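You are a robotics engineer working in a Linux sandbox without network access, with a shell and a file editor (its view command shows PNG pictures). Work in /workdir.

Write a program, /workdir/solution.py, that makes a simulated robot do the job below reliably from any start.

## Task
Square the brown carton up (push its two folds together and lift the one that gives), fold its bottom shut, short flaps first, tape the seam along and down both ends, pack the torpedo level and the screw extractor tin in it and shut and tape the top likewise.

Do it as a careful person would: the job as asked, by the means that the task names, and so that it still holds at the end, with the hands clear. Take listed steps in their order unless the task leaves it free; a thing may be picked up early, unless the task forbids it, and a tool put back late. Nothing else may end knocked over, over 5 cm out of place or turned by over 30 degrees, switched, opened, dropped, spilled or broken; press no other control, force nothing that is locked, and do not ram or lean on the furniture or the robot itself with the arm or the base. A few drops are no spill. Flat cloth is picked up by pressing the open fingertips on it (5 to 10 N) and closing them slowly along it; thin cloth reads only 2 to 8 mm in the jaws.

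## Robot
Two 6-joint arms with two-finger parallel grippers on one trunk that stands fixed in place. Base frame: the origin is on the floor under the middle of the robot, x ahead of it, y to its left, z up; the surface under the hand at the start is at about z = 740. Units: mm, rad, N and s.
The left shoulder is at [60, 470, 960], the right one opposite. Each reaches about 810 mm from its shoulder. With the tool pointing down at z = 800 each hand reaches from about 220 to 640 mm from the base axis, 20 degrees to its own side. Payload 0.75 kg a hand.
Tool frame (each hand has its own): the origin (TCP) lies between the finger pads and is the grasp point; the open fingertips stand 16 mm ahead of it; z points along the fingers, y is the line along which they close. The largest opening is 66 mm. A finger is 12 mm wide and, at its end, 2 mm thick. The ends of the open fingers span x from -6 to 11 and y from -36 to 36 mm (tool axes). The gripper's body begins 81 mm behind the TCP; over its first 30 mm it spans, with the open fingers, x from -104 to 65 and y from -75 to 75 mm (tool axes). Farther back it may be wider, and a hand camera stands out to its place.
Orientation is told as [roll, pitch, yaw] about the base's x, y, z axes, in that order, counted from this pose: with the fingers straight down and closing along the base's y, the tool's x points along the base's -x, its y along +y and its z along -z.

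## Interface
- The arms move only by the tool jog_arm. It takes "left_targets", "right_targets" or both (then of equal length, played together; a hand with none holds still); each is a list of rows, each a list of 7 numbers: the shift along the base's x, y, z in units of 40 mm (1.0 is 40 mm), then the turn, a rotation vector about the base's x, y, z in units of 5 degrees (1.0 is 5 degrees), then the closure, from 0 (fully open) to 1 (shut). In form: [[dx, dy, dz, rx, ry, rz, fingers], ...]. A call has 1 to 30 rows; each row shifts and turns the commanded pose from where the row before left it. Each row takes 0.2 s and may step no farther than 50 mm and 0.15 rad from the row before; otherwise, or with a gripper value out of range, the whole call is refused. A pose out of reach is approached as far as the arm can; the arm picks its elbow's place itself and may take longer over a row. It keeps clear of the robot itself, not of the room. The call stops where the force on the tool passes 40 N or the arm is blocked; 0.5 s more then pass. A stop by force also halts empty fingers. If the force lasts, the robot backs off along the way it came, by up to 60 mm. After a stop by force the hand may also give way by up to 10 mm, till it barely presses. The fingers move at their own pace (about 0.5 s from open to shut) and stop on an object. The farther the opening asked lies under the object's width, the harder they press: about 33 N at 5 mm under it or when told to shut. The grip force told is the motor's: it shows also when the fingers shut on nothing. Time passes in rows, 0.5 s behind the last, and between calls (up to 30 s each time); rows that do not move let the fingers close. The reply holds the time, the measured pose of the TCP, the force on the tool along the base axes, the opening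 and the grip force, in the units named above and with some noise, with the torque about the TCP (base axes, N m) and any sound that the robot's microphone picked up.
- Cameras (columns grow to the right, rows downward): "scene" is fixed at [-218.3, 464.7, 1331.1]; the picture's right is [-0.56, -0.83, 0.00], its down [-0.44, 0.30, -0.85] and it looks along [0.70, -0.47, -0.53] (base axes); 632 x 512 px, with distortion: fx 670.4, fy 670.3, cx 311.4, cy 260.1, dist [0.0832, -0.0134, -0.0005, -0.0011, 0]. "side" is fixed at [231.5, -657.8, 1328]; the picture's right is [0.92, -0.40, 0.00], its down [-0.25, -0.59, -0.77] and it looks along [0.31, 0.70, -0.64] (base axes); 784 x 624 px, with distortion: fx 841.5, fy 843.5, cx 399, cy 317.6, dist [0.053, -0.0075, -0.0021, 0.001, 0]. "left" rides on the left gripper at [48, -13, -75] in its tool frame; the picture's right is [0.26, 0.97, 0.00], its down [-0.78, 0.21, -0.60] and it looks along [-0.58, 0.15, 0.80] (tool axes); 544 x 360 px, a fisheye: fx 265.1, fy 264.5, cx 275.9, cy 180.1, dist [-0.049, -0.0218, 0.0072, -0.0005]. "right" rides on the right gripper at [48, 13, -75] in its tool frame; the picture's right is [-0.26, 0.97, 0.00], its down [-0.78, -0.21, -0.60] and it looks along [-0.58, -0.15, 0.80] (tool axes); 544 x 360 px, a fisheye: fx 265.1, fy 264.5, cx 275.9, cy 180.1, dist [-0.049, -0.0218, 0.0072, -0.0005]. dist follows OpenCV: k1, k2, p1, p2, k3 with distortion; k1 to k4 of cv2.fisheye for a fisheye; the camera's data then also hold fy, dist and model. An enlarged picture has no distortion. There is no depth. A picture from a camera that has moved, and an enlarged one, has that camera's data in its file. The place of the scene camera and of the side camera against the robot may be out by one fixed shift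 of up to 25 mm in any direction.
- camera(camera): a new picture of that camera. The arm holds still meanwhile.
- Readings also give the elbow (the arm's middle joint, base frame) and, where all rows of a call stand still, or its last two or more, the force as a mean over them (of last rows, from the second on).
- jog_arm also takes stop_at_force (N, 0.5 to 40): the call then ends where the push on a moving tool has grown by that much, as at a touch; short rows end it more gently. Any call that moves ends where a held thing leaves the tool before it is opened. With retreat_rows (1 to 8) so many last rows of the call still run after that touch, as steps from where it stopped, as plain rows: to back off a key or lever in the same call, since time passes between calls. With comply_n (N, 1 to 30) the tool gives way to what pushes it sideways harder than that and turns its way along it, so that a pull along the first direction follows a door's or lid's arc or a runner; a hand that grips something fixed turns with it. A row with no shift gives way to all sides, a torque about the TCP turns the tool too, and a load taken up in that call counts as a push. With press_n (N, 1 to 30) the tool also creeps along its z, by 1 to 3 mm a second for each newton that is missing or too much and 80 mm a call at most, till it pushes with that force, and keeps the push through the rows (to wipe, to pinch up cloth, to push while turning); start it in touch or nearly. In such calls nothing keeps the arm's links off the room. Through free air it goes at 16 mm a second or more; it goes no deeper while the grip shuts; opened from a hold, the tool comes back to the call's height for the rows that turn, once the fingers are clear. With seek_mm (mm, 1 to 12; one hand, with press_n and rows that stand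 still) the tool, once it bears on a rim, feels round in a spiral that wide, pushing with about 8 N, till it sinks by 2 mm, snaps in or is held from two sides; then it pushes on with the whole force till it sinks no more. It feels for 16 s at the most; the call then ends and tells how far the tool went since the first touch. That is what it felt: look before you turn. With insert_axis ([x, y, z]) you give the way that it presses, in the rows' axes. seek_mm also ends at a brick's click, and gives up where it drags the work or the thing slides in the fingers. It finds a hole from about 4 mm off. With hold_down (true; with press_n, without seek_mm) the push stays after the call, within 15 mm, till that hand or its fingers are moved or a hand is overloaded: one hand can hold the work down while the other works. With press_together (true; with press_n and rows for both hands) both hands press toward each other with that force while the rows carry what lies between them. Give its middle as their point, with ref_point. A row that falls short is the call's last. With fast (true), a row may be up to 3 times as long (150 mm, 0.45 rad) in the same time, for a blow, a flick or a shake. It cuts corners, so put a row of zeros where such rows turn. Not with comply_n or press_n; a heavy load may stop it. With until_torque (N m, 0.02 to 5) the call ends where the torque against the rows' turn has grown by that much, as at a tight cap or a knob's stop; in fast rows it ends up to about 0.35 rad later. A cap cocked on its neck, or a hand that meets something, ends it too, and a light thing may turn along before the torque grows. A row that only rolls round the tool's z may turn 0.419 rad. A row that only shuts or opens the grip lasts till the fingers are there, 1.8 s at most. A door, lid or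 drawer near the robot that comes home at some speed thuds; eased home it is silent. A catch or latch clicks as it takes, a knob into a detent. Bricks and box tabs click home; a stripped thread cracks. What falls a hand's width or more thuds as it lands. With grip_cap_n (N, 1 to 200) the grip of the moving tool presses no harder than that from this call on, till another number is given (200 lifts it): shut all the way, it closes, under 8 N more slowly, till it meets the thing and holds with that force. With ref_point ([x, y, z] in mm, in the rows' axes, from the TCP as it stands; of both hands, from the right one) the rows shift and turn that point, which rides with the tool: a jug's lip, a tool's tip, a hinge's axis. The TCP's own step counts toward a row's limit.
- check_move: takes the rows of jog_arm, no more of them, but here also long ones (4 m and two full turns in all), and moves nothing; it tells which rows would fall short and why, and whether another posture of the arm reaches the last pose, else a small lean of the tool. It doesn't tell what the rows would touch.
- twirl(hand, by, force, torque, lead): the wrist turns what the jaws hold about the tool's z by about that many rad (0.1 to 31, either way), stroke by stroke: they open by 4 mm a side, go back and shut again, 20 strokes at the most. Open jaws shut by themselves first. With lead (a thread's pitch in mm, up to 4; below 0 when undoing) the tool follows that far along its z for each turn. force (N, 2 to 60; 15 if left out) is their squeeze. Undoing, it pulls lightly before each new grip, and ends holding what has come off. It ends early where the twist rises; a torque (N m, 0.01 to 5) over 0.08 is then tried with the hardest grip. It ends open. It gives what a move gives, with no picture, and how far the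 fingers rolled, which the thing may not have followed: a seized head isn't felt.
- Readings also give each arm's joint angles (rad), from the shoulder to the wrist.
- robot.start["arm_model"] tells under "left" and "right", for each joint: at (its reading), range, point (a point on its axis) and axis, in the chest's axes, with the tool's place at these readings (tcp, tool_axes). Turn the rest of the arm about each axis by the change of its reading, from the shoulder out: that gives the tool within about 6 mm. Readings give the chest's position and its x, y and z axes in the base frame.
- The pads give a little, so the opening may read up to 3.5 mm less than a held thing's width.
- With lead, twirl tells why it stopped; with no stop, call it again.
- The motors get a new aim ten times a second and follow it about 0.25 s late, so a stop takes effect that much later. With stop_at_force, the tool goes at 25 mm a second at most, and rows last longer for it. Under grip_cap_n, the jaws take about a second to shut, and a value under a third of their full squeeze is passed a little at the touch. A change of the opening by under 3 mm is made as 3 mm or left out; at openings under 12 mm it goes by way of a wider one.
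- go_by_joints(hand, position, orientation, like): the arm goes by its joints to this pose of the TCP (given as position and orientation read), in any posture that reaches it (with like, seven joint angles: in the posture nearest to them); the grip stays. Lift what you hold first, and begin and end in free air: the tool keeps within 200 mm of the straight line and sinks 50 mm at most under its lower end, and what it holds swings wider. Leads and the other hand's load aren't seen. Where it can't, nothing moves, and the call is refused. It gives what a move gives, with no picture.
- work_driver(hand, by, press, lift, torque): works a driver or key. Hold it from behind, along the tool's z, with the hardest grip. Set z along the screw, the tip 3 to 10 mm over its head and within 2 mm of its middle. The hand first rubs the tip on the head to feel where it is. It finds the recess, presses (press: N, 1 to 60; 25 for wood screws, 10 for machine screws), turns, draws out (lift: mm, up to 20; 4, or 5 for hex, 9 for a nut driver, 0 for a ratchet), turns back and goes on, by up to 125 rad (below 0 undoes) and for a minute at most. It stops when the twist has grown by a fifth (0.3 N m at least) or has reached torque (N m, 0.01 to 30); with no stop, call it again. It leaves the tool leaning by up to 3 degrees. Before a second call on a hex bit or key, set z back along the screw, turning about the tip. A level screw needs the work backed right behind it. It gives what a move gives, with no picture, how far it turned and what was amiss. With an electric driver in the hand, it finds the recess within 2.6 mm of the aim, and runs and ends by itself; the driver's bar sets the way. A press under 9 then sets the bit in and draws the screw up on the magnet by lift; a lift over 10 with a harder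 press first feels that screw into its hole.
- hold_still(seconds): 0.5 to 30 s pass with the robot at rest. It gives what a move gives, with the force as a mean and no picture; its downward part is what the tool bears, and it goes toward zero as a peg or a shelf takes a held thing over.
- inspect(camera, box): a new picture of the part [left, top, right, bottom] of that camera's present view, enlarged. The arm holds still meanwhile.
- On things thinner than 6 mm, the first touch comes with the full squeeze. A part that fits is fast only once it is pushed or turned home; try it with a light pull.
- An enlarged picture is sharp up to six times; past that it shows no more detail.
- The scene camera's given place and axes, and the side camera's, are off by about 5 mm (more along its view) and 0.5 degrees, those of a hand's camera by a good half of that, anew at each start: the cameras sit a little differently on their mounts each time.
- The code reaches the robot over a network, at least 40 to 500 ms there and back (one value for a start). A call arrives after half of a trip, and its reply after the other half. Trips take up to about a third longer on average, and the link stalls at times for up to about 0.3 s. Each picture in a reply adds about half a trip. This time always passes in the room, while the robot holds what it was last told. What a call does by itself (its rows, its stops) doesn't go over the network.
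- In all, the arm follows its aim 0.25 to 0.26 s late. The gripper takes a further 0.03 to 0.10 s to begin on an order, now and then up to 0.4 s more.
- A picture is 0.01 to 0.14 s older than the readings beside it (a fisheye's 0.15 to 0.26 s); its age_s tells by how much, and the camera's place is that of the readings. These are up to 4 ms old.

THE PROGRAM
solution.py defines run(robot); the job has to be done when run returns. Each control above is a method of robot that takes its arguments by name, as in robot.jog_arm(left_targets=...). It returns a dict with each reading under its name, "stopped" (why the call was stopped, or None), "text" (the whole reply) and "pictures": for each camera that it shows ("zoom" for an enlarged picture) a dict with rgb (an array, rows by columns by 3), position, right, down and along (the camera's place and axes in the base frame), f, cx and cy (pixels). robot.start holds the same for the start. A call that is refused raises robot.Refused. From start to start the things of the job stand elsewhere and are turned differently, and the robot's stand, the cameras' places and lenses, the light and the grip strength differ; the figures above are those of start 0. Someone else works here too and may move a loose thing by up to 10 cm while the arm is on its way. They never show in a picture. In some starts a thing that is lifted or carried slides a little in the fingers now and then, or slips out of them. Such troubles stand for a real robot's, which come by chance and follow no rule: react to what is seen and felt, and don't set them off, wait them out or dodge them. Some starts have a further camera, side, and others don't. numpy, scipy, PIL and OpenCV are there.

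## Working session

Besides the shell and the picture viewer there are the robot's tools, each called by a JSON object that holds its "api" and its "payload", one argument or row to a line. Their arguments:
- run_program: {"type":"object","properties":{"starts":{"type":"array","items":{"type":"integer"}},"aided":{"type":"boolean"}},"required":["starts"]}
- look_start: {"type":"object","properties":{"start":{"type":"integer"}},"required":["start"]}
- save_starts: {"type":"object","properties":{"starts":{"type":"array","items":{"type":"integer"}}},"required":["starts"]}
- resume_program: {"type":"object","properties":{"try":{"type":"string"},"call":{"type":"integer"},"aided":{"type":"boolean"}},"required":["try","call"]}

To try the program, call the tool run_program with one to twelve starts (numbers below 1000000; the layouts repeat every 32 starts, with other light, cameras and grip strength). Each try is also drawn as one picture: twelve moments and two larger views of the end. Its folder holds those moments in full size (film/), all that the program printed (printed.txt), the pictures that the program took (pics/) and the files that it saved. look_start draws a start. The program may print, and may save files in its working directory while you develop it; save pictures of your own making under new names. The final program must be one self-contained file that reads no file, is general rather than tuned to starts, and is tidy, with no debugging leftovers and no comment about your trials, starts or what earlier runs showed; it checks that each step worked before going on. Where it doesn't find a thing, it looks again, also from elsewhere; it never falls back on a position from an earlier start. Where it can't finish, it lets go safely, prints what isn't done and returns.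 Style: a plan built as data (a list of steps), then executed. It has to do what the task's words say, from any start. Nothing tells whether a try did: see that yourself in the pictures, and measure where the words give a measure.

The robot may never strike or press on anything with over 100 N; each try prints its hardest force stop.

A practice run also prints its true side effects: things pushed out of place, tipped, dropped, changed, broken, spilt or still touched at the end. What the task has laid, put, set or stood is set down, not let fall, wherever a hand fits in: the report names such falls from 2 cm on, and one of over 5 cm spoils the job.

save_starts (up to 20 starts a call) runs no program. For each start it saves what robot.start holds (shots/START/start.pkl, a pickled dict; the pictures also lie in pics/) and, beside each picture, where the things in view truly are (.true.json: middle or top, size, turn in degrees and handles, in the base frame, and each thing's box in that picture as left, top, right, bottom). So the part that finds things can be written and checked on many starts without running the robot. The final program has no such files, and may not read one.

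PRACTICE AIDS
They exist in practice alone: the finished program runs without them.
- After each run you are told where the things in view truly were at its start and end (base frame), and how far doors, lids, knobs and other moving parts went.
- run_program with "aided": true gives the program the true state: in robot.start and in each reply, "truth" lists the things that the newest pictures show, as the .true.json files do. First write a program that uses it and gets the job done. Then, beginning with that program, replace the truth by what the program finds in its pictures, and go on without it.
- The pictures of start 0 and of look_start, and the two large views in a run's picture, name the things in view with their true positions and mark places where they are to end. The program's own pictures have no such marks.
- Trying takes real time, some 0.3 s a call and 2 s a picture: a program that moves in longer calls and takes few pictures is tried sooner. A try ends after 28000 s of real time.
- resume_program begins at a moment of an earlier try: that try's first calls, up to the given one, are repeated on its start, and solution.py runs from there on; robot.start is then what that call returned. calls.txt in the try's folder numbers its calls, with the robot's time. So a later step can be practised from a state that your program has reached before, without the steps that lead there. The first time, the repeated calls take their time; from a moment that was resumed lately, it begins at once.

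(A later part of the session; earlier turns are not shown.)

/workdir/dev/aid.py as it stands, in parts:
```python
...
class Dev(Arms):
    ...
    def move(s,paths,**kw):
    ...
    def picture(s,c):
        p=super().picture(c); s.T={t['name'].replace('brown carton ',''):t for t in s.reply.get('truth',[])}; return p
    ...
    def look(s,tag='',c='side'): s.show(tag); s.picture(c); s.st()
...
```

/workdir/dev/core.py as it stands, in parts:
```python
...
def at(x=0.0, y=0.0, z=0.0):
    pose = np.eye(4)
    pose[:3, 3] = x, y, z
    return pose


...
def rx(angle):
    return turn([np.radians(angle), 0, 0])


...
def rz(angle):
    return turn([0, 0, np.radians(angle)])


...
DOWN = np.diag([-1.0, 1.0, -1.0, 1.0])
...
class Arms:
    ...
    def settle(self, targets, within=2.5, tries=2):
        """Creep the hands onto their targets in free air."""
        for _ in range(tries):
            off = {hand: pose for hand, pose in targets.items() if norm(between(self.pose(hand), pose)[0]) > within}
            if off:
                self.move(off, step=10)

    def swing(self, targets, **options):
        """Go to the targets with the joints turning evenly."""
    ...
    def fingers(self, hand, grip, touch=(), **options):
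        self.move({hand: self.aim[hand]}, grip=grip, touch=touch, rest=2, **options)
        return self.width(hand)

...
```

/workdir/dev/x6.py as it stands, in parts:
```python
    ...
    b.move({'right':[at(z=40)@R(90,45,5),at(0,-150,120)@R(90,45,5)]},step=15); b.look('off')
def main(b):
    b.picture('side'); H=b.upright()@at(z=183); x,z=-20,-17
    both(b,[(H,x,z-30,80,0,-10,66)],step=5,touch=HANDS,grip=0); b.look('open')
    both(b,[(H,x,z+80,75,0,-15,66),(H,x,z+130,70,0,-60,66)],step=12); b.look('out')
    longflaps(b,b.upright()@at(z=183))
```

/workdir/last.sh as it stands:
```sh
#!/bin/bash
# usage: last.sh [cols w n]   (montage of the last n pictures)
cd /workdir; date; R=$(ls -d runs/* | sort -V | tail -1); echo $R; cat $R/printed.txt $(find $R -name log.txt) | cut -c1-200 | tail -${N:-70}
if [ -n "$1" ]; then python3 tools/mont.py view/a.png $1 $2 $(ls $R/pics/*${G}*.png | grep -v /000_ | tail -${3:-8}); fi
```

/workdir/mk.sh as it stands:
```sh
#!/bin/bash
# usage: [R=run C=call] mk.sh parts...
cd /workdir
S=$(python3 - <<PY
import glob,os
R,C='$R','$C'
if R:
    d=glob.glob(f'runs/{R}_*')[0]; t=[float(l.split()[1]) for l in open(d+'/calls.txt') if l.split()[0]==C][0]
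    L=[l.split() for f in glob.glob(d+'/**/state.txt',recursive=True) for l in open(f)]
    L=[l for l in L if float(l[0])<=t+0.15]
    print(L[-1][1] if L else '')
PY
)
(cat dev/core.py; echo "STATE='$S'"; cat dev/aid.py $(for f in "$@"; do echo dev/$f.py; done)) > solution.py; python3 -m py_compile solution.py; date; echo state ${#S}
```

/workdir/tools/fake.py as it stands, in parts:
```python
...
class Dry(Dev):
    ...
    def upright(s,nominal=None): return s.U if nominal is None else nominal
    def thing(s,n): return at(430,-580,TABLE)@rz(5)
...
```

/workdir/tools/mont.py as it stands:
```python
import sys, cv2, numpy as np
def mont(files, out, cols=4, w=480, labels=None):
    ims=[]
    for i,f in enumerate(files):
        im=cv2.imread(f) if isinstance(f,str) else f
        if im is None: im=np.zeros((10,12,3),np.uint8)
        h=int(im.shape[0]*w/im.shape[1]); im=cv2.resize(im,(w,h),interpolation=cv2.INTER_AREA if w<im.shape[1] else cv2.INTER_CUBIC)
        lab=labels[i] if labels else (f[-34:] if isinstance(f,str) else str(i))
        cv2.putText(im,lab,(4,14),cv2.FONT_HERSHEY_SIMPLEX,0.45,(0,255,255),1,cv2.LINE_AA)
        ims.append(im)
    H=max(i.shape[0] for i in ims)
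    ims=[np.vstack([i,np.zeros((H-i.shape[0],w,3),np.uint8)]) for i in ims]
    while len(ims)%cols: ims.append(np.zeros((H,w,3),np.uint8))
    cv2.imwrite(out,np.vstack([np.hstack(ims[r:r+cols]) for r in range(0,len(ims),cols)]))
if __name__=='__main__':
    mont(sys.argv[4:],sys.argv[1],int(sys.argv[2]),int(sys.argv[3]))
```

View /workdir/view/a.png

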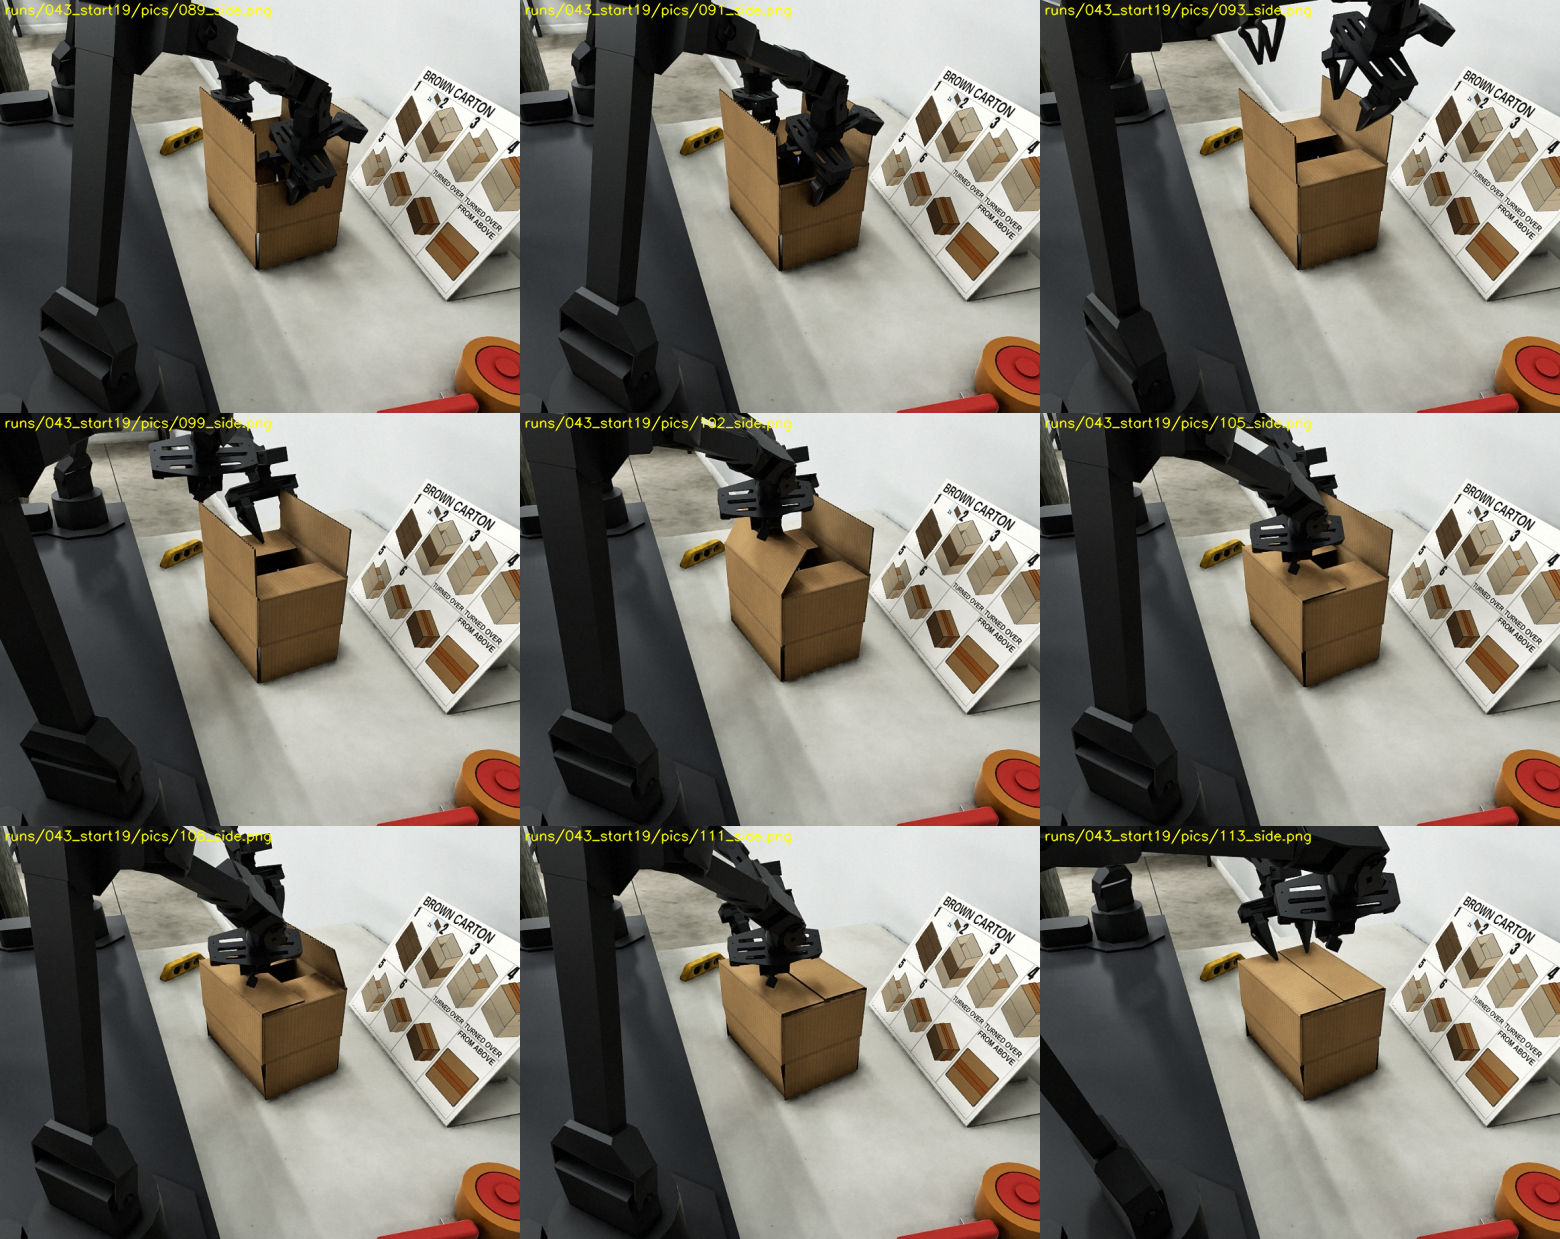

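```bash
cd /workdir && tail -3 runs/043_start19/calls.txt; tail -32 runs/006_start25/solution.py; ls runs/006_start25/pics runs/005*/pics runs/004*/pics | grep png | tr '\n' ' '; ls view old tools
```

```text
85 152.0 s camera
86 155.8 s jog_arm
87 156.0 s camera
    def jgo(s,h,p,R,n=12,**kw):
        q0=ik(h,s.p[h],s.R[h]); q1=ik(h,p,R)
        return s.go(**{h:[(*fk(h,q0+(q1-q0)*t)[:2],None) for t in np.linspace(0,1,n+1)[1:]]},**kw)
    def gs(s):
        g=s.truth().get('red tape gun'); print('   gun',g and {k:v for k,v in g.items() if k not in('name','size')})
def I(v): return '('+' '.join('%d'%round(x) for x in v)+')'
def gunframe(b):
    g=b.truth()['red tape gun']; R=Rz(g['yaw']); return V(*g['centre'])+R@V(141.5,-50.5,0),R
def run(robot):
    b=Bot(robot)
    b.go(left=[(V(350,300,1050),DOWN,0)],right=[(V(430,-540,980),Ry(25)@DOWN,0)]); b.cam('right'); b.gs()
    O,Rg=gunframe(b)
    tilt=30; TG=Ry(-tilt)@DOWN; GP=V(-184,32,-2)
    b.to('right',O+Rg@GP-Rg@TG[:,2]*70,Rg@TG,0.1); b.cam('right'); b.show('above','right')
    b.to('right',O+Rg@GP,step=10);b.cam('right'); b.show('at','right')
    b.to('right',g=1,hold=3); b.cam('right'); b.show('shut','right'); b.gs()
    b.to('right',b.p['right']+V(0,0,100),step=10); b.cam('right'); b.cam('side'); b.show('lift','right'); b.gs()
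    b.last=robot.hold_still(seconds=3); b.cam('right');b.show('wait','right'); b.gs()
    def gp(p,head,lean):
        Rg=Rz(head)@Rx(-lean)@np.column_stack([[0,0,-1],[0,-1,0],[-1,0,0]])
        return p+Rg@GP,Rg@TG
    b.to('right',b.p['right']+V(0,0,100),step=20)
    b.jgo('right',*gp(V(480,-450,820),90,0),step=20,ang=0.08); b.cam('right');b.cam('side'); b.show('vert','right'); b.gs()
    for z in (780,765,758,754,750,746,742):
        b.to('right',*gp(V(480,-450,z),90,0),step=10); b.show(z,'right')
    b.cam('right');b.cam('side');b.gs()
    for x in (460,440,400,360):
        b.to('right',*gp(V(x,-450,744),90,0),step=5); b.show(x,'right'); b.cam('side'); b.gs()
    b.cam('right');b.cam('scene')
    for z in (770,800,840):
        b.to('right',*gp(V(360,-450,z),90,0),step=5); b.show(z,'right'); b.cam('side'); b.gs()
    b.cam('right')
000_left.png 000_right.png 000_scene.png 000_side.png 003_right.png 004_zoom.png 007_right.png 008_zoom.png 010_right.png 014_right.png 015_zoom.png 020_right.png 021_zoom.png 000_left.png 000_right.png 000_scene.png 000_side.png 013_left.png 014_right.png 015_scene.png 022_left.png 023_right.png 024_scene.png 026_scene.png 028_scene.png 030_scene.png 032_scene.png 034_scene.png 036_scene.png 038_scene.png 040_scene.png 042_scene.png 045_scene.png 000_left.png 000_right.png 000_scene.png 000_side.png 002_right.png 005_right.png 007_right.png 010_right.png 012_right.png 013_side.png 016_right.png 021_right.png 022_side.png 032_right.png 033_side.png 035_side.png 037_side.png 040_side.png 043_side.png 044_right.png 045_scene.png 047_side.png 049_side.png 052_side.png 053_right.png old:
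e1.py
e2.py
e3.py
e4.py
e5.py
e6.py

tools:
fake.py
lay.py
mont.py
u.py

view:
a.png
b.png
```

```bash
cd /workdir && cat runs/006_start25/printed.txt | cut -c1-160 | head -50; P=runs/006_start25/pics; python3 tools/mont.py view/a.png 3 560 runs/005*/pics/004_zoom.png runs/005*/pics/008_zoom.png runs/005*/pics/015_zoom.png $P/002_right.png $P/010_right.png $P/021_right.png $P/022_side.png $P/033_side.png $P/043_side.png
```

```text
[ WARN:0@0.013] global loadsave.cpp:275 findDecoder imread_('runs/005*/pics/004_zoom.png'): can't open/read file: check file path/integrity
[ WARN:0@0.025] global loadsave.cpp:275 findDecoder imread_('runs/005*/pics/008_zoom.png'): can't open/read file: check file path/integrity
[ WARN:0@0.030] global loadsave.cpp:275 findDecoder imread_('runs/005*/pics/015_zoom.png'): can't open/read file: check file path/integrity
```

View /workdir/view/a.png

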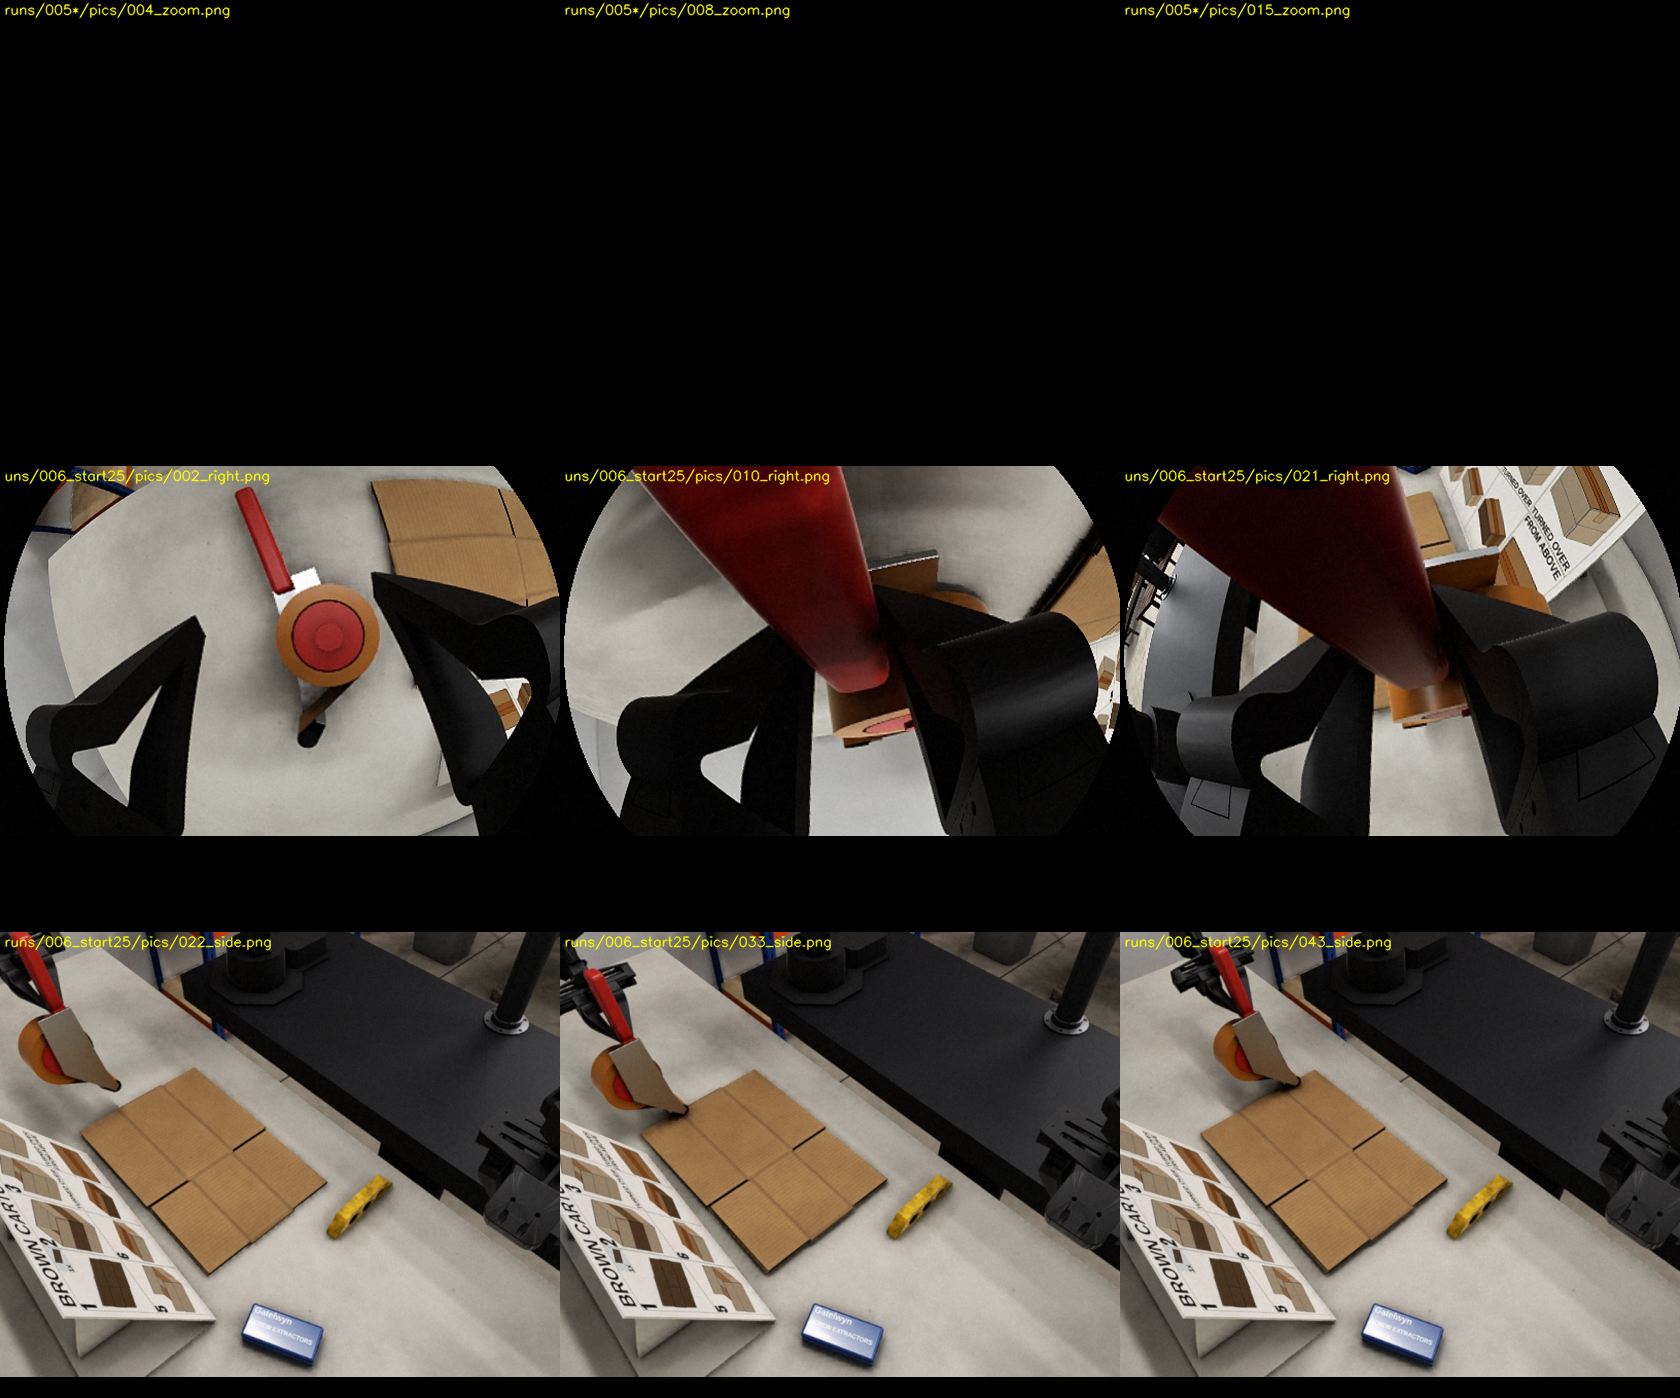

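```bash
cd /workdir && ls runs/*/pics/*zoom.png | head -20; P=$(dirname $(ls runs/*/pics/004_zoom.png | head -1)); python3 tools/mont.py view/a.png 2 700 $P/004_zoom.png $P/008_zoom.png $P/015_zoom.png $P/021_zoom.png; cat $(find runs/006_start25 -name 'log.txt') runs/006_start25/printed.txt | cut -c1-150 | head -40
```

```text
runs/003_start28/pics/001_zoom.png
runs/003_start28/pics/002_zoom.png
runs/003_start28/pics/003_zoom.png
runs/003_start28/pics/004_zoom.png
runs/003_start28/pics/005_zoom.png
runs/003_start28/pics/006_zoom.png
runs/003_start28/pics/007_zoom.png
runs/003_start28/pics/008_zoom.png
runs/004_start1/pics/004_zoom.png
runs/004_start1/pics/008_zoom.png
runs/004_start1/pics/015_zoom.png
runs/004_start1/pics/021_zoom.png
runs/007_start25/pics/049_zoom.png
runs/008_start25/pics/031_zoom.png
runs/008_start25/pics/034_zoom.png
runs/008_start25/pics/040_zoom.png
runs/008_start25/pics/042_zoom.png
runs/008_start25/pics/048_zoom.png
runs/008_start25/pics/051_zoom.png
runs/008_start25/pics/057_zoom.png
   gun {'centre': [430.0, -531.0, 769.0], 'yaw': 7.0, 'tilt': 0, 'foot_top_z': [740.0, 798.0], 'handles': [[339.0, -560.0, 769.0]]}
above t=6/9 | r (357 -557 837) e (1 2 9) (1 -1 1) F (1 -1 4) w 59.1 
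at t=9/12 | r (385 -554 773) e (-5 1 6) (1 0 0) F (-7 3 6) w 59.1 
shut t=11/16 | r (386 -554 772) e (-4 1 5) (1 0 0) F (-7 0 3) w 21.6 
   gun {'centre': [430.0, -532.0, 769.0], 'yaw': 7.0, 'tilt': 0, 'foot_top_z': [740.0, 798.0], 'handles': [[340.0, -560.0, 769.0]]}
lift t=15/23 | r (382 -551 858) e (-8 4 -9) (2 2 1) F (1 1 -13) w 21.6 
   gun {'centre': [425.0, -528.0, 852.0], 'yaw': 8.0, 'tilt': 5, 'foot_top_z': [809.0, 895.0], 'handles': [[335.0, -558.0, 858.0]]}
wait t=19/30 | r (383 -551 859) e (-7 3 -8) (1 2 1) F (4 0 -12) w 21.6 
   gun {'centre': [426.0, -528.0, 853.0], 'yaw': 8.0, 'tilt': 5, 'foot_top_z': [810.0, 896.0], 'handles': [[336.0, -558.0, 860.0]]}
vert t=30/50 | r (510 -450 1000) e (-2 -2 -4) (-2 1 -1) F (-15 5 -5) w 21.6 
   gun {'centre': [527.0, -443.0, 956.0], 'yaw': 104.0, 'tilt': 95, 'foot_top_z': [799.0, 1112.0], 'handles': [[511.0, -451.0, 1049.0]]}
780 t=33/52 | r (512 -449 965) e (0 -1 1) (-1 1 -1) F (3 -2 0) w 21.6 
765 t=34/53 | r (511 -449 951) e (-1 -1 2) (-1 1 0) F (2 -2 1) w 21.6 
758 t=35/55 | r (512 -449 944) e (0 -1 2) (-1 1 0) F (3 -1 0) w 21.6 
754 t=36/57 | r (512 -449 943) e (0 -1 5) (-1 1 0) F (3 -2 6) w 21.6 
750 t=37/59 | r (513 -448 942) e (1 0 8) (-1 1 -1) F (2 -2 8) w 21.6 
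746 t=38/60 | r (514 -448 942) e (2 0 12) (-1 1 -1) F (3 -4 10) w 21.6 
742 t=39/62 | r (514 -448 941) e (2 0 15) (0 1 -2) F (4 -3 15) w 21.6 
   gun {'centre': [531.0, -440.0, 897.0], 'yaw': 105.0, 'tilt': 97, 'foot_top_z': [739.0, 1054.0], 'handles': [[516.0, -451.0, 990.0]]}
460 t=42/69 | r (498 -448 940) e (6 0 12) (1 1 -2) F (13 -6 14) w 21.6 
   gun {'centre': [513.0, -440.0, 896.0], 'yaw': 107.0, 'tilt': 97, 'foot_top_z': [738.0, 1055.0], 'handles': [[499.0, -451.0, 990.0]]}
440 t=44/74 | r (478 -448 940) e (6 0 12) (1 1 -2) F (13 -7 14) w 21.6 
   gun {'centre': [494.0, -440.0, 897.0], 'yaw': 106.0, 'tilt': 97, 'foot_top_z': [739.0, 1055.0], 'handles': [[480.0, -450.0, 990.0]]}
400 t=47/80 | r (438 -447 940) e (6 1 12) (1 1 -2) F (13 -6 14) w 21.9 
   gun {'centre': [454.0, -440.0, 896.0], 'yaw': 107.0, 'tilt': 97, 'foot_top_z': [738.0, 1055.0], 'handles': [[440.0, -450.0, 990.0]]}
360 t=50/86 | r (397 -447 938) e (5 1 10) (1 1 -2) F (11 -6 13) w 21.9 
   gun {'centre': [412.0, -438.0, 894.0], 'yaw': 117.0, 'tilt': 97, 'foot_top_z': [734.0, 1054.0], 'handles': [[401.0, -450.0, 988.0]]}
770 t=53/96 | r (390 -448 944) e (-2 0 -10) (0 2 -1) F (-1 0 -13) w 21.9 
   gun {'centre': [404.0, -439.0, 900.0], 'yaw': 121.0, 'tilt': 97, 'foot_top_z': [739.0, 1060.0], 'handles': [[394.0, -451.0, 993.0]]}
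800 t=56/101 | r (391 -448 974) e (-1 0 -10) (0 2 -1) F (0 0 -12) w 21.9 
   gun {'centre': [406.0, -440.0, 929.0], 'yaw': 121.0, 'tilt': 97, 'foot_top_z': [769.0, 1089.0], 'handles': [[395.0, -452.0, 1023.0]]}
840 t=59/107 | r (392 -449 1013) e (0 -1 -11) (-1 3 0) F (1 0 -12) w 21.9 
   gun {'centre': [406.0, -441.0, 969.0], 'yaw': 123.0, 'tilt': 97, 'foot_top_z': [809.0, 1129.0], 'handles': [[396.0, -452.0, 1063.0]]}[ WARN:0@0.057] global loadsave.cpp:275 findDecoder imread_('runs/003_start28/pics/015_zoom.png'): can't open/read file: check file path/integrity
[ WARN:0@0.066] global loadsave.cpp:275 findDecoder imread_('runs/003_start28/pics/021_zoom.png'): can't open/read file: check file path/integrity
```

View /workdir/view/a.png

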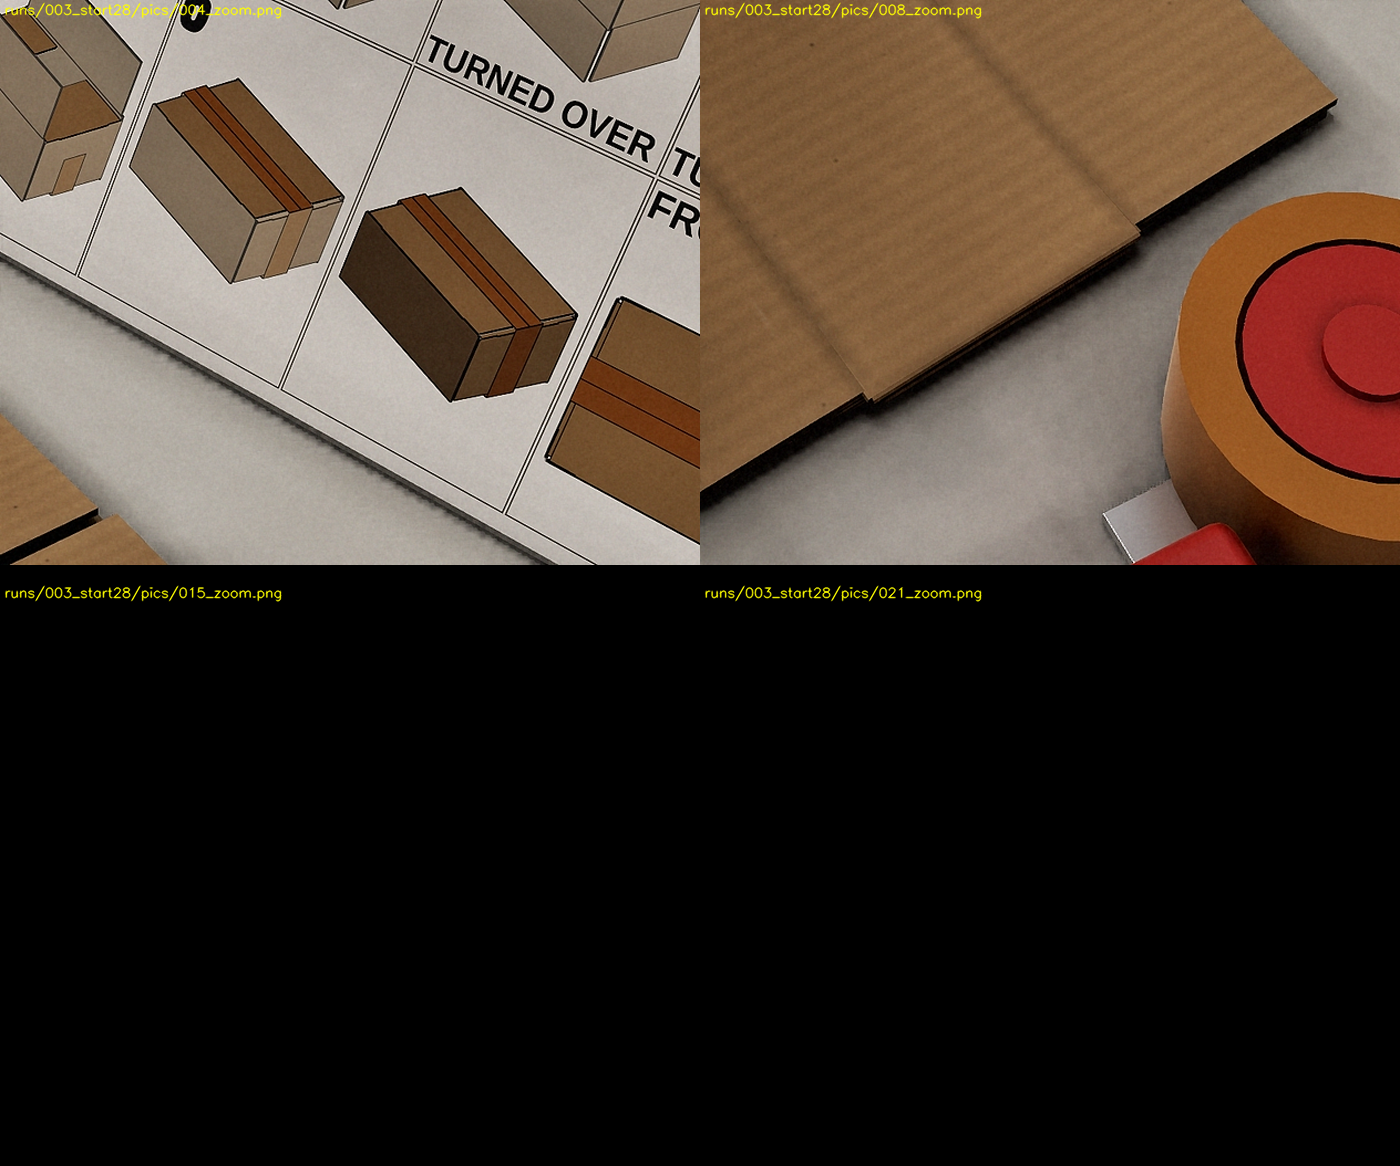

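```bash
cd /workdir && P=runs/004_start1/pics; python3 tools/mont.py view/a.png 2 640 $P/004_zoom.png $P/008_zoom.png $P/015_zoom.png $P/021_zoom.png
```

```text
(no output)
```

View /workdir/view/a.png

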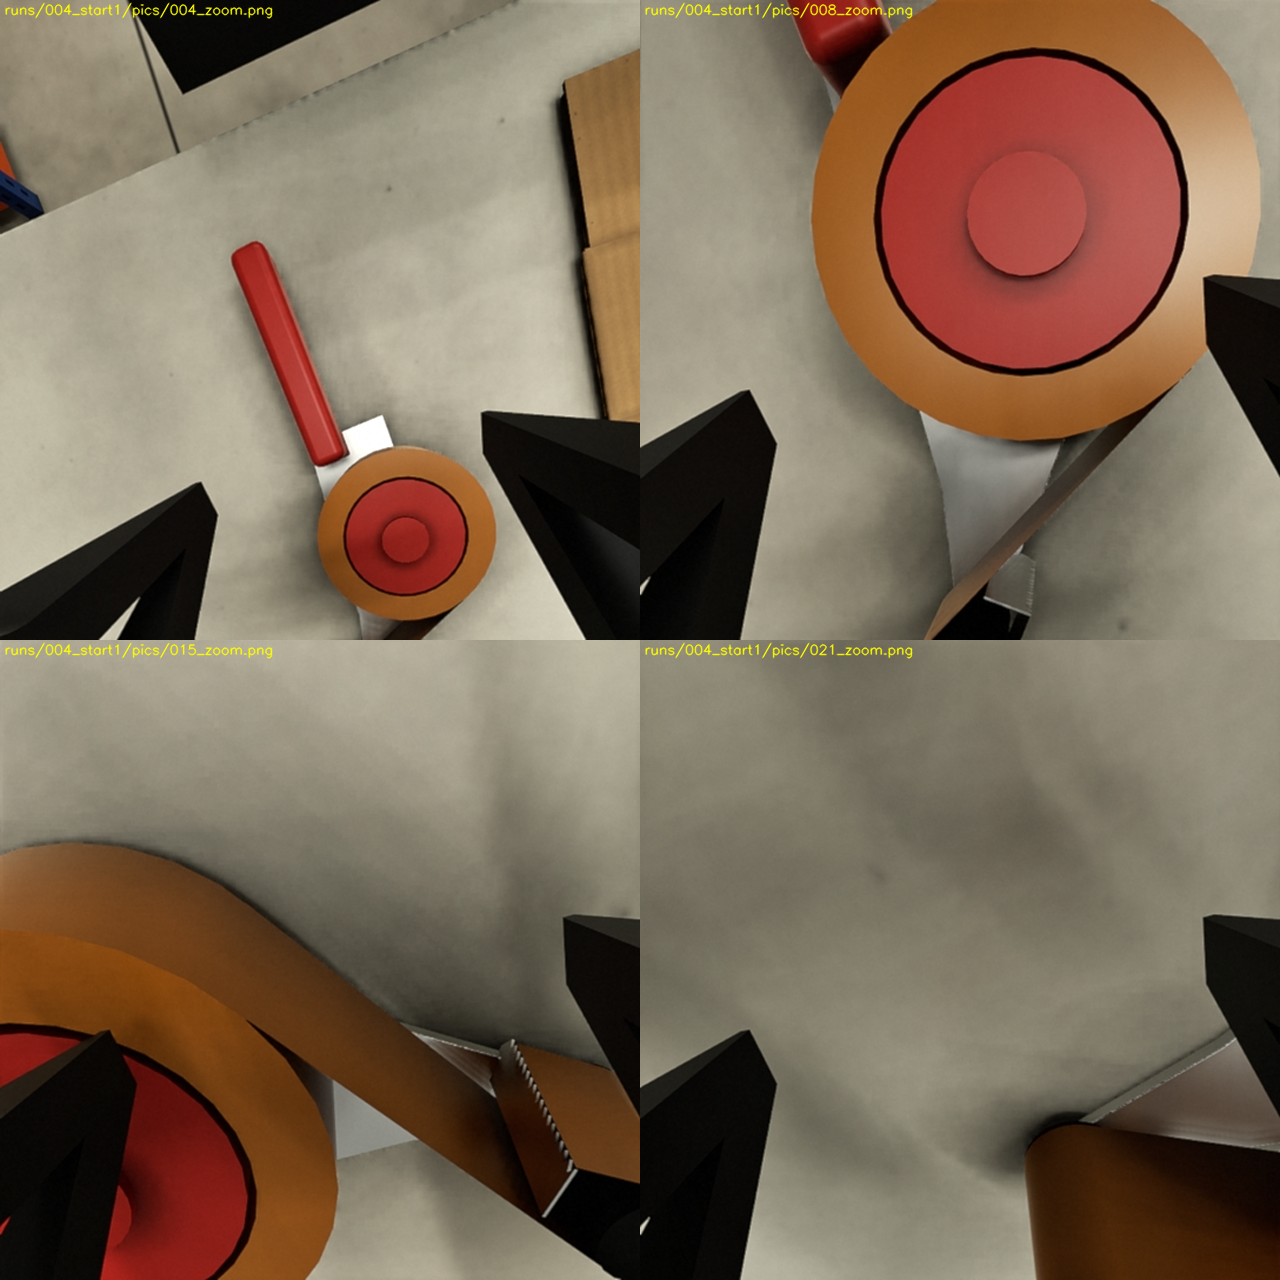

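```bash
cd /workdir && sed -i 's/^def main(b):/def main6(b):/' dev/x6.py && cat > dev/x7.py <<'EOF'
GRIP=at(-184,32,-2)@DOWN
UPRIGHT=np.array([[0,0,-1,0],[0,-1,0,0],[-1,0,0,0],[0,0,0,1.]])
def gun(T,y,z,lean,x=0): return T@at(x,y,z)@rx(-lean)@UPRIGHT
def gunrest(b): return b.thing('red tape gun')@at(141.5,-50.5,29)
def fetch_gun(b,G):
    h='right'
    b.swing({h:at(z=100)@G@GRIP},grip=0.1); b.settle({h:at(z=100)@G@GRIP})
    b.move({h:G@GRIP},step=12); b.settle({h:G@GRIP}); b.fingers(h,1); b.look('gripped')
    b.move({h:at(z=250)@G@GRIP},step=20)
def main(b):
    h='right'
    b.picture('side'); T=b.upright()@at(z=189); G=at(518,-537,740)@rz(-8)@at(141.5,-50.5,29)
    b.move({'left':[b.aim['left']]*3},push={'left':[0,0,-12]})
    fetch_gun(b,G)
    P=lambda *a: gun(T,*a)@GRIP
    b.swing({h:P(-240,30,0)}); b.look('up')
    b.move({h:P(-160,-62,0)},step=15); b.settle({h:P(-160,-62,0)}); b.look('before')
    b.move({h:P(-140,-62,0)},step=5,touch=[h]); b.look('140')
    b.move({h:P(-130,-62,0)},step=5,touch=[h]); b.look('130')
    b.move({h:P(-122,-62,0)},step=5,touch=[h]); b.look('122')
    b.move({h:P(-122,-30,0)},step=5,touch=[h]); b.look('-30')
    b.move({h:[P(-124,0,0),P(-120,6,0),P(-90,6,0)]},step=5,touch=[h]); b.look('top')
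    b.move({h:P(0,6,0)},step=8,touch=[h]); b.look('mid')
EOF
./mk.sh x4 x6 x7;  python3 tools/fake.py 387 -67 12; rm -f log.txt;  R=043 C=87 ./mk.sh x4 x6 x7
```

```text
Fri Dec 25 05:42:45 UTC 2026
state 0
gripped    t=  8 | l  72..72      0..0      96..96     59..59    521..522  | r  80..103     0..0      44..88     -2..46    420..497 
up         t= 19 | l                                                       | r  82..136  -145..0      26..85    -31..-2    280..493 
before     t= 22 | l                                                       | r 137..140  -144..-137   30..53    -32..-28   261..276 
140        t= 23 | l                                                       | r 137..139  -136..-133   54..55    -31..-29   264..272 
130        t= 25 | l                                                       | r 136..137  -132..-131   55..56    -32..-31   274..278 
122        t= 26 | l                                                       | r 135..136  -130..-129   56..56    -33..-32   281..283 
-30        t= 28 | l                                                       | r 132..135  -129..-125   52..56    -40..-34   284..295 
top        t= 32 | l                                                       | r 125..132  -125..-116   48..51    -51..-41   296..330 
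mid        t= 35 | l                                                       | r 110..124  -115..-107   52..59    -58..-52   335..392 
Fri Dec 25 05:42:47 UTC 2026
state 1148<string>:274: UserWarning: Gimbal lock detected. Setting third angle to zero since it is not possible to uniquely determine all angles.
```

{"api": "resume_program", "payload": {
  "try": "043_start19",
  "call": 87,
  "aided": true
}}

```text
start 19: the program ran to its end; ended at 198 s after 27 calls; force stops 0; side effects: pa carton back bottom is still touched; pa carton front bottom is still touched; pa gun is still touched; picture: runs/044_start19/film.png
truly, at the start (base frame, mm): brown carton middle [356.0, -142.0, 742.0], turned -91.0 degrees; torpedo level middle [343.0, 150.0, 759.0], turned -143.0 degrees; brown carton inside top [311.0, -141.0, 828.0], turned -91.0 degrees; screw extractor tin middle [520.0, 143.0, 755.0], turned -100.0 degrees; brown carton left wall middle [357.0, -106.0, 749.0], turned to 2.0 degrees (shut 90.0, open 0.0); brown carton left bottom flap middle [267.0, -105.0, 749.0], turned to 0.0 degrees (shut 90.0, open 0.0); brown carton front bottom flap middle [262.0, -140.0, 742.0], turned to 0.0 degrees (shut 90.0, open 0.0); brown carton left top flap middle [447.0, -108.0, 749.0], turned to 0.0 degrees (shut 90.0, open 0.0); brown carton front top flap middle [450.0, -143.0, 742.0], turned to 0.0 degrees (shut 90.0, open 0.0); brown carton back wall middle [353.0, -311.0, 752.0], turned to 178.0 degrees (shut 90.0, open 0.0); brown carton back bottom flap middle [259.0, -310.0, 752.0], turned to 0.0 degrees (shut 90.0, open 0.0); brown carton back top flap middle [447.0, -313.0, 752.0], turned to 0.0 degrees (shut 90.0, open 0.0); brown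 carton right wall middle [352.0, -347.0, 745.0], turned to 2.0 degrees (shut 90.0, open 0.0); brown carton right bottom flap middle [263.0, -345.0, 745.0], turned to -0.0 degrees (shut 90.0, open 0.0); brown carton right top flap middle [442.0, -348.0, 745.0], turned to -0.0 degrees (shut 90.0, open 0.0)
truly, at the end (base frame, mm): brown carton middle [300.0, -85.0, 875.0], turned -78.0 degrees; torpedo level middle [300.0, 372.0, 759.0], turned -149.0 degrees; brown carton inside top [385.0, -67.0, 920.0], turned -78.0 degrees; screw extractor tin middle [520.0, 143.0, 755.0], turned -100.0 degrees; brown carton left bottom flap middle [369.0, 11.0, 915.0], turned to 100.4 degrees (shut 90.0, open 0.0); red tape gun middle [404.0, -141.0, 1088.0], turned -73.0 degrees; brown carton left wall middle [361.0, 52.0, 876.0], turned to 90.0 degrees (shut 90.0, open 0.0); brown carton back bottom flap middle [428.0, -58.0, 926.0], turned to 90.7 degrees (shut 90.0, open 0.0); brown carton front bottom flap middle [342.0, -76.0, 926.0], turned to 90.9 degrees (shut 90.0, open 0.0); brown carton back wall middle [470.0, -49.0, 876.0], turned to 90.0 degrees (shut 90.0, open 0.0); brown carton right bottom flap middle [401.0, -145.0, 914.0], turned to 101.2 degrees (shut 90.0, open 0.0); brown carton left top flap middle [361.0, 52.0, 786.0], turned to -0.0 degrees (shut 90.0, open 0.0); brown carton back top flap middle [474.0, -48.0, 783.0], turned to -4.0 degrees (shut 90.0, open 0.0); brown carton front top flap middle [308.0, -83.0, 782.0], turned to 9.4 degrees (shut 90.0, open 0.0); brown carton right wall middle [410.0, -186.0, 876.0], turned to 90.0 degrees (shut 90.0, open 0.0); brown carton right top flap middle [411.0, -186.0, 786.0], turned to -0.0 degrees (shut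 90.0, open 0.0)
truly, parts that move: brown carton left wall turns from 90 (shut) to 0 (open) degrees: 2 at the start, 2 to 90.1 on the way, 90 at the end; brown carton left bottom flap turns from 90 (shut) to 0 (open) degrees: 0 at the start, 0 to 160.2 on the way, 100.4 at the end; brown carton front bottom flap turns from 90 (shut) to 0 (open) degrees: 0 at the start, -1.8 to 90.9 on the way, 90.9 at the end; brown carton left top flap turns from 90 (shut) to 0 (open) degrees: 0 at the start, 0 to 0 on the way, -0 at the end; brown carton front top flap turns from 90 (shut) to 0 (open) degrees: 0 at the start, 0 to 9.4 on the way, 9.4 at the end; brown carton back wall turns from 90 (shut) to 0 (open) degrees: 178 at the start, 89.9 to 178 on the way, 90 at the end; brown carton back bottom flap turns from 90 (shut) to 0 (open) degrees: 0 at the start, -3 to 90.8 on the way, 90.7 at the end; brown carton back top flap turns from 90 (shut) to 0 (open) degrees: 0 at the start, -4 to 2 on the way, -4 at the end
```

```bash
cd /workdir && ./last.sh 3 520 9
```

```text
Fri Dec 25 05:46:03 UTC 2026
runs/044_start19
gripped t=168/18 | l (381 15 946) e (-4 3 2) (-1 1 2) F (2 -1 20) w 65.0 | r (475 -548 766) e (1 1 0) (0 0 0) F (-13 3 3) w 21.6 
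   carton (301 -85 875) yaw -78.0 tilt 90 wall 90.1 bottom LRFB 100 102 91 91 top LRFB 0 0 9 -4
up t=180/45 | l (381 15 946) e (-4 3 3) (-1 1 2) F (0 0 21) w 65.0 | r (448 -331 1148) e (4 1 6) (0 5 0) F (11 7 -1) w 21.6 
   carton (301 -85 875) yaw -78.0 tilt 90 wall 90.1 bottom LRFB 100 101 91 91 top LRFB 0 0 9 -4 gun (443 -355 1099) -158.0 86
before t=183/55 | l (381 15 946) e (-4 3 3) (-1 1 1) F (1 -1 21) w 65.0 | r (429 -254 1051) e (0 0 0) (0 0 0) F (-9 -7 -2) w 21.8 
   carton (301 -85 875) yaw -78.0 tilt 90 wall 90.1 bottom LRFB 100 101 91 91 top LRFB 0 0 9 -4 gun (429 -284 1001) -87.0 90
140 t=185/60 | l (380 15 946) e (-4 3 3) (-1 1 1) F (2 0 21) w 65.0 | r (425 -233 1050) e (1 1 -1) (0 0 0) F (-5 -9 -1) w 21.8 
   carton (301 -85 875) yaw -78.0 tilt 90 wall 90.1 bottom LRFB 100 101 91 91 top LRFB 0 0 9 -4 gun (425 -263 1000) -88.0 90
130 t=187/64 | l (380 15 946) e (-4 3 3) (-1 1 2) F (2 0 21) w 65.0 | r (423 -224 1050) e (1 1 -1) (0 0 0) F (-6 -10 -2) w 21.8 
   carton (301 -85 875) yaw -78.0 tilt 90 wall 90.0 bottom LRFB 100 101 91 91 top LRFB 0 0 9 -4 gun (423 -254 1000) -88.0 90
122 t=188/68 | l (380 15 946) e (-4 3 3) (-1 1 2) F (1 0 21) w 65.0 | r (421 -216 1050) e (1 1 0) (0 0 0) F (-5 -10 -2) w 21.8 
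   carton (301 -85 875) yaw -78.0 tilt 90 wall 90.0 bottom LRFB 100 101 91 91 top LRFB 0 0 9 -4 gun (422 -246 1000) -90.0 90
-30 t=190/74 | l (380 15 946) e (-4 3 3) (-1 1 2) F (1 0 22) w 65.0 | r (422 -216 1081) e (1 1 -2) (0 0 0) F (0 0 -14) w 21.8 
   carton (301 -85 875) yaw -78.0 tilt 90 wall 90.0 bottom LRFB 100 101 91 91 top LRFB 0 0 9 -4 gun (422 -244 1031) -88.0 90
   TEXT ['heard: rip']
top t=194/83 | l (380 15 946) e (-4 3 3) (-1 1 2) F (1 1 22) w 65.2 | r (418 -190 1118) e (4 -5 -2) (-3 -1 -1) F (-5 -17 -5) w 23.0 
   carton (301 -85 875) yaw -78.0 tilt 90 wall 90.0 bottom LRFB 100 101 91 91 top LRFB 0 0 9 -4 gun (420 -223 1069) -80.0 90
   TEXT ['heard: rip']
mid t=198/91 | l (380 15 946) e (-4 3 3) (-1 1 2) F (-1 1 19) w 65.2 | r (396 -97 1131) e (1 0 12) (-3 -3 0) F (-3 -11 5) w 28.8 
   carton (300 -85 875) yaw -78.0 tilt 90 wall 90.0 bottom LRFB 100 101 91 91 top LRFB 0 0 9 -4 gun (404 -141 1088) -73.0 93
```

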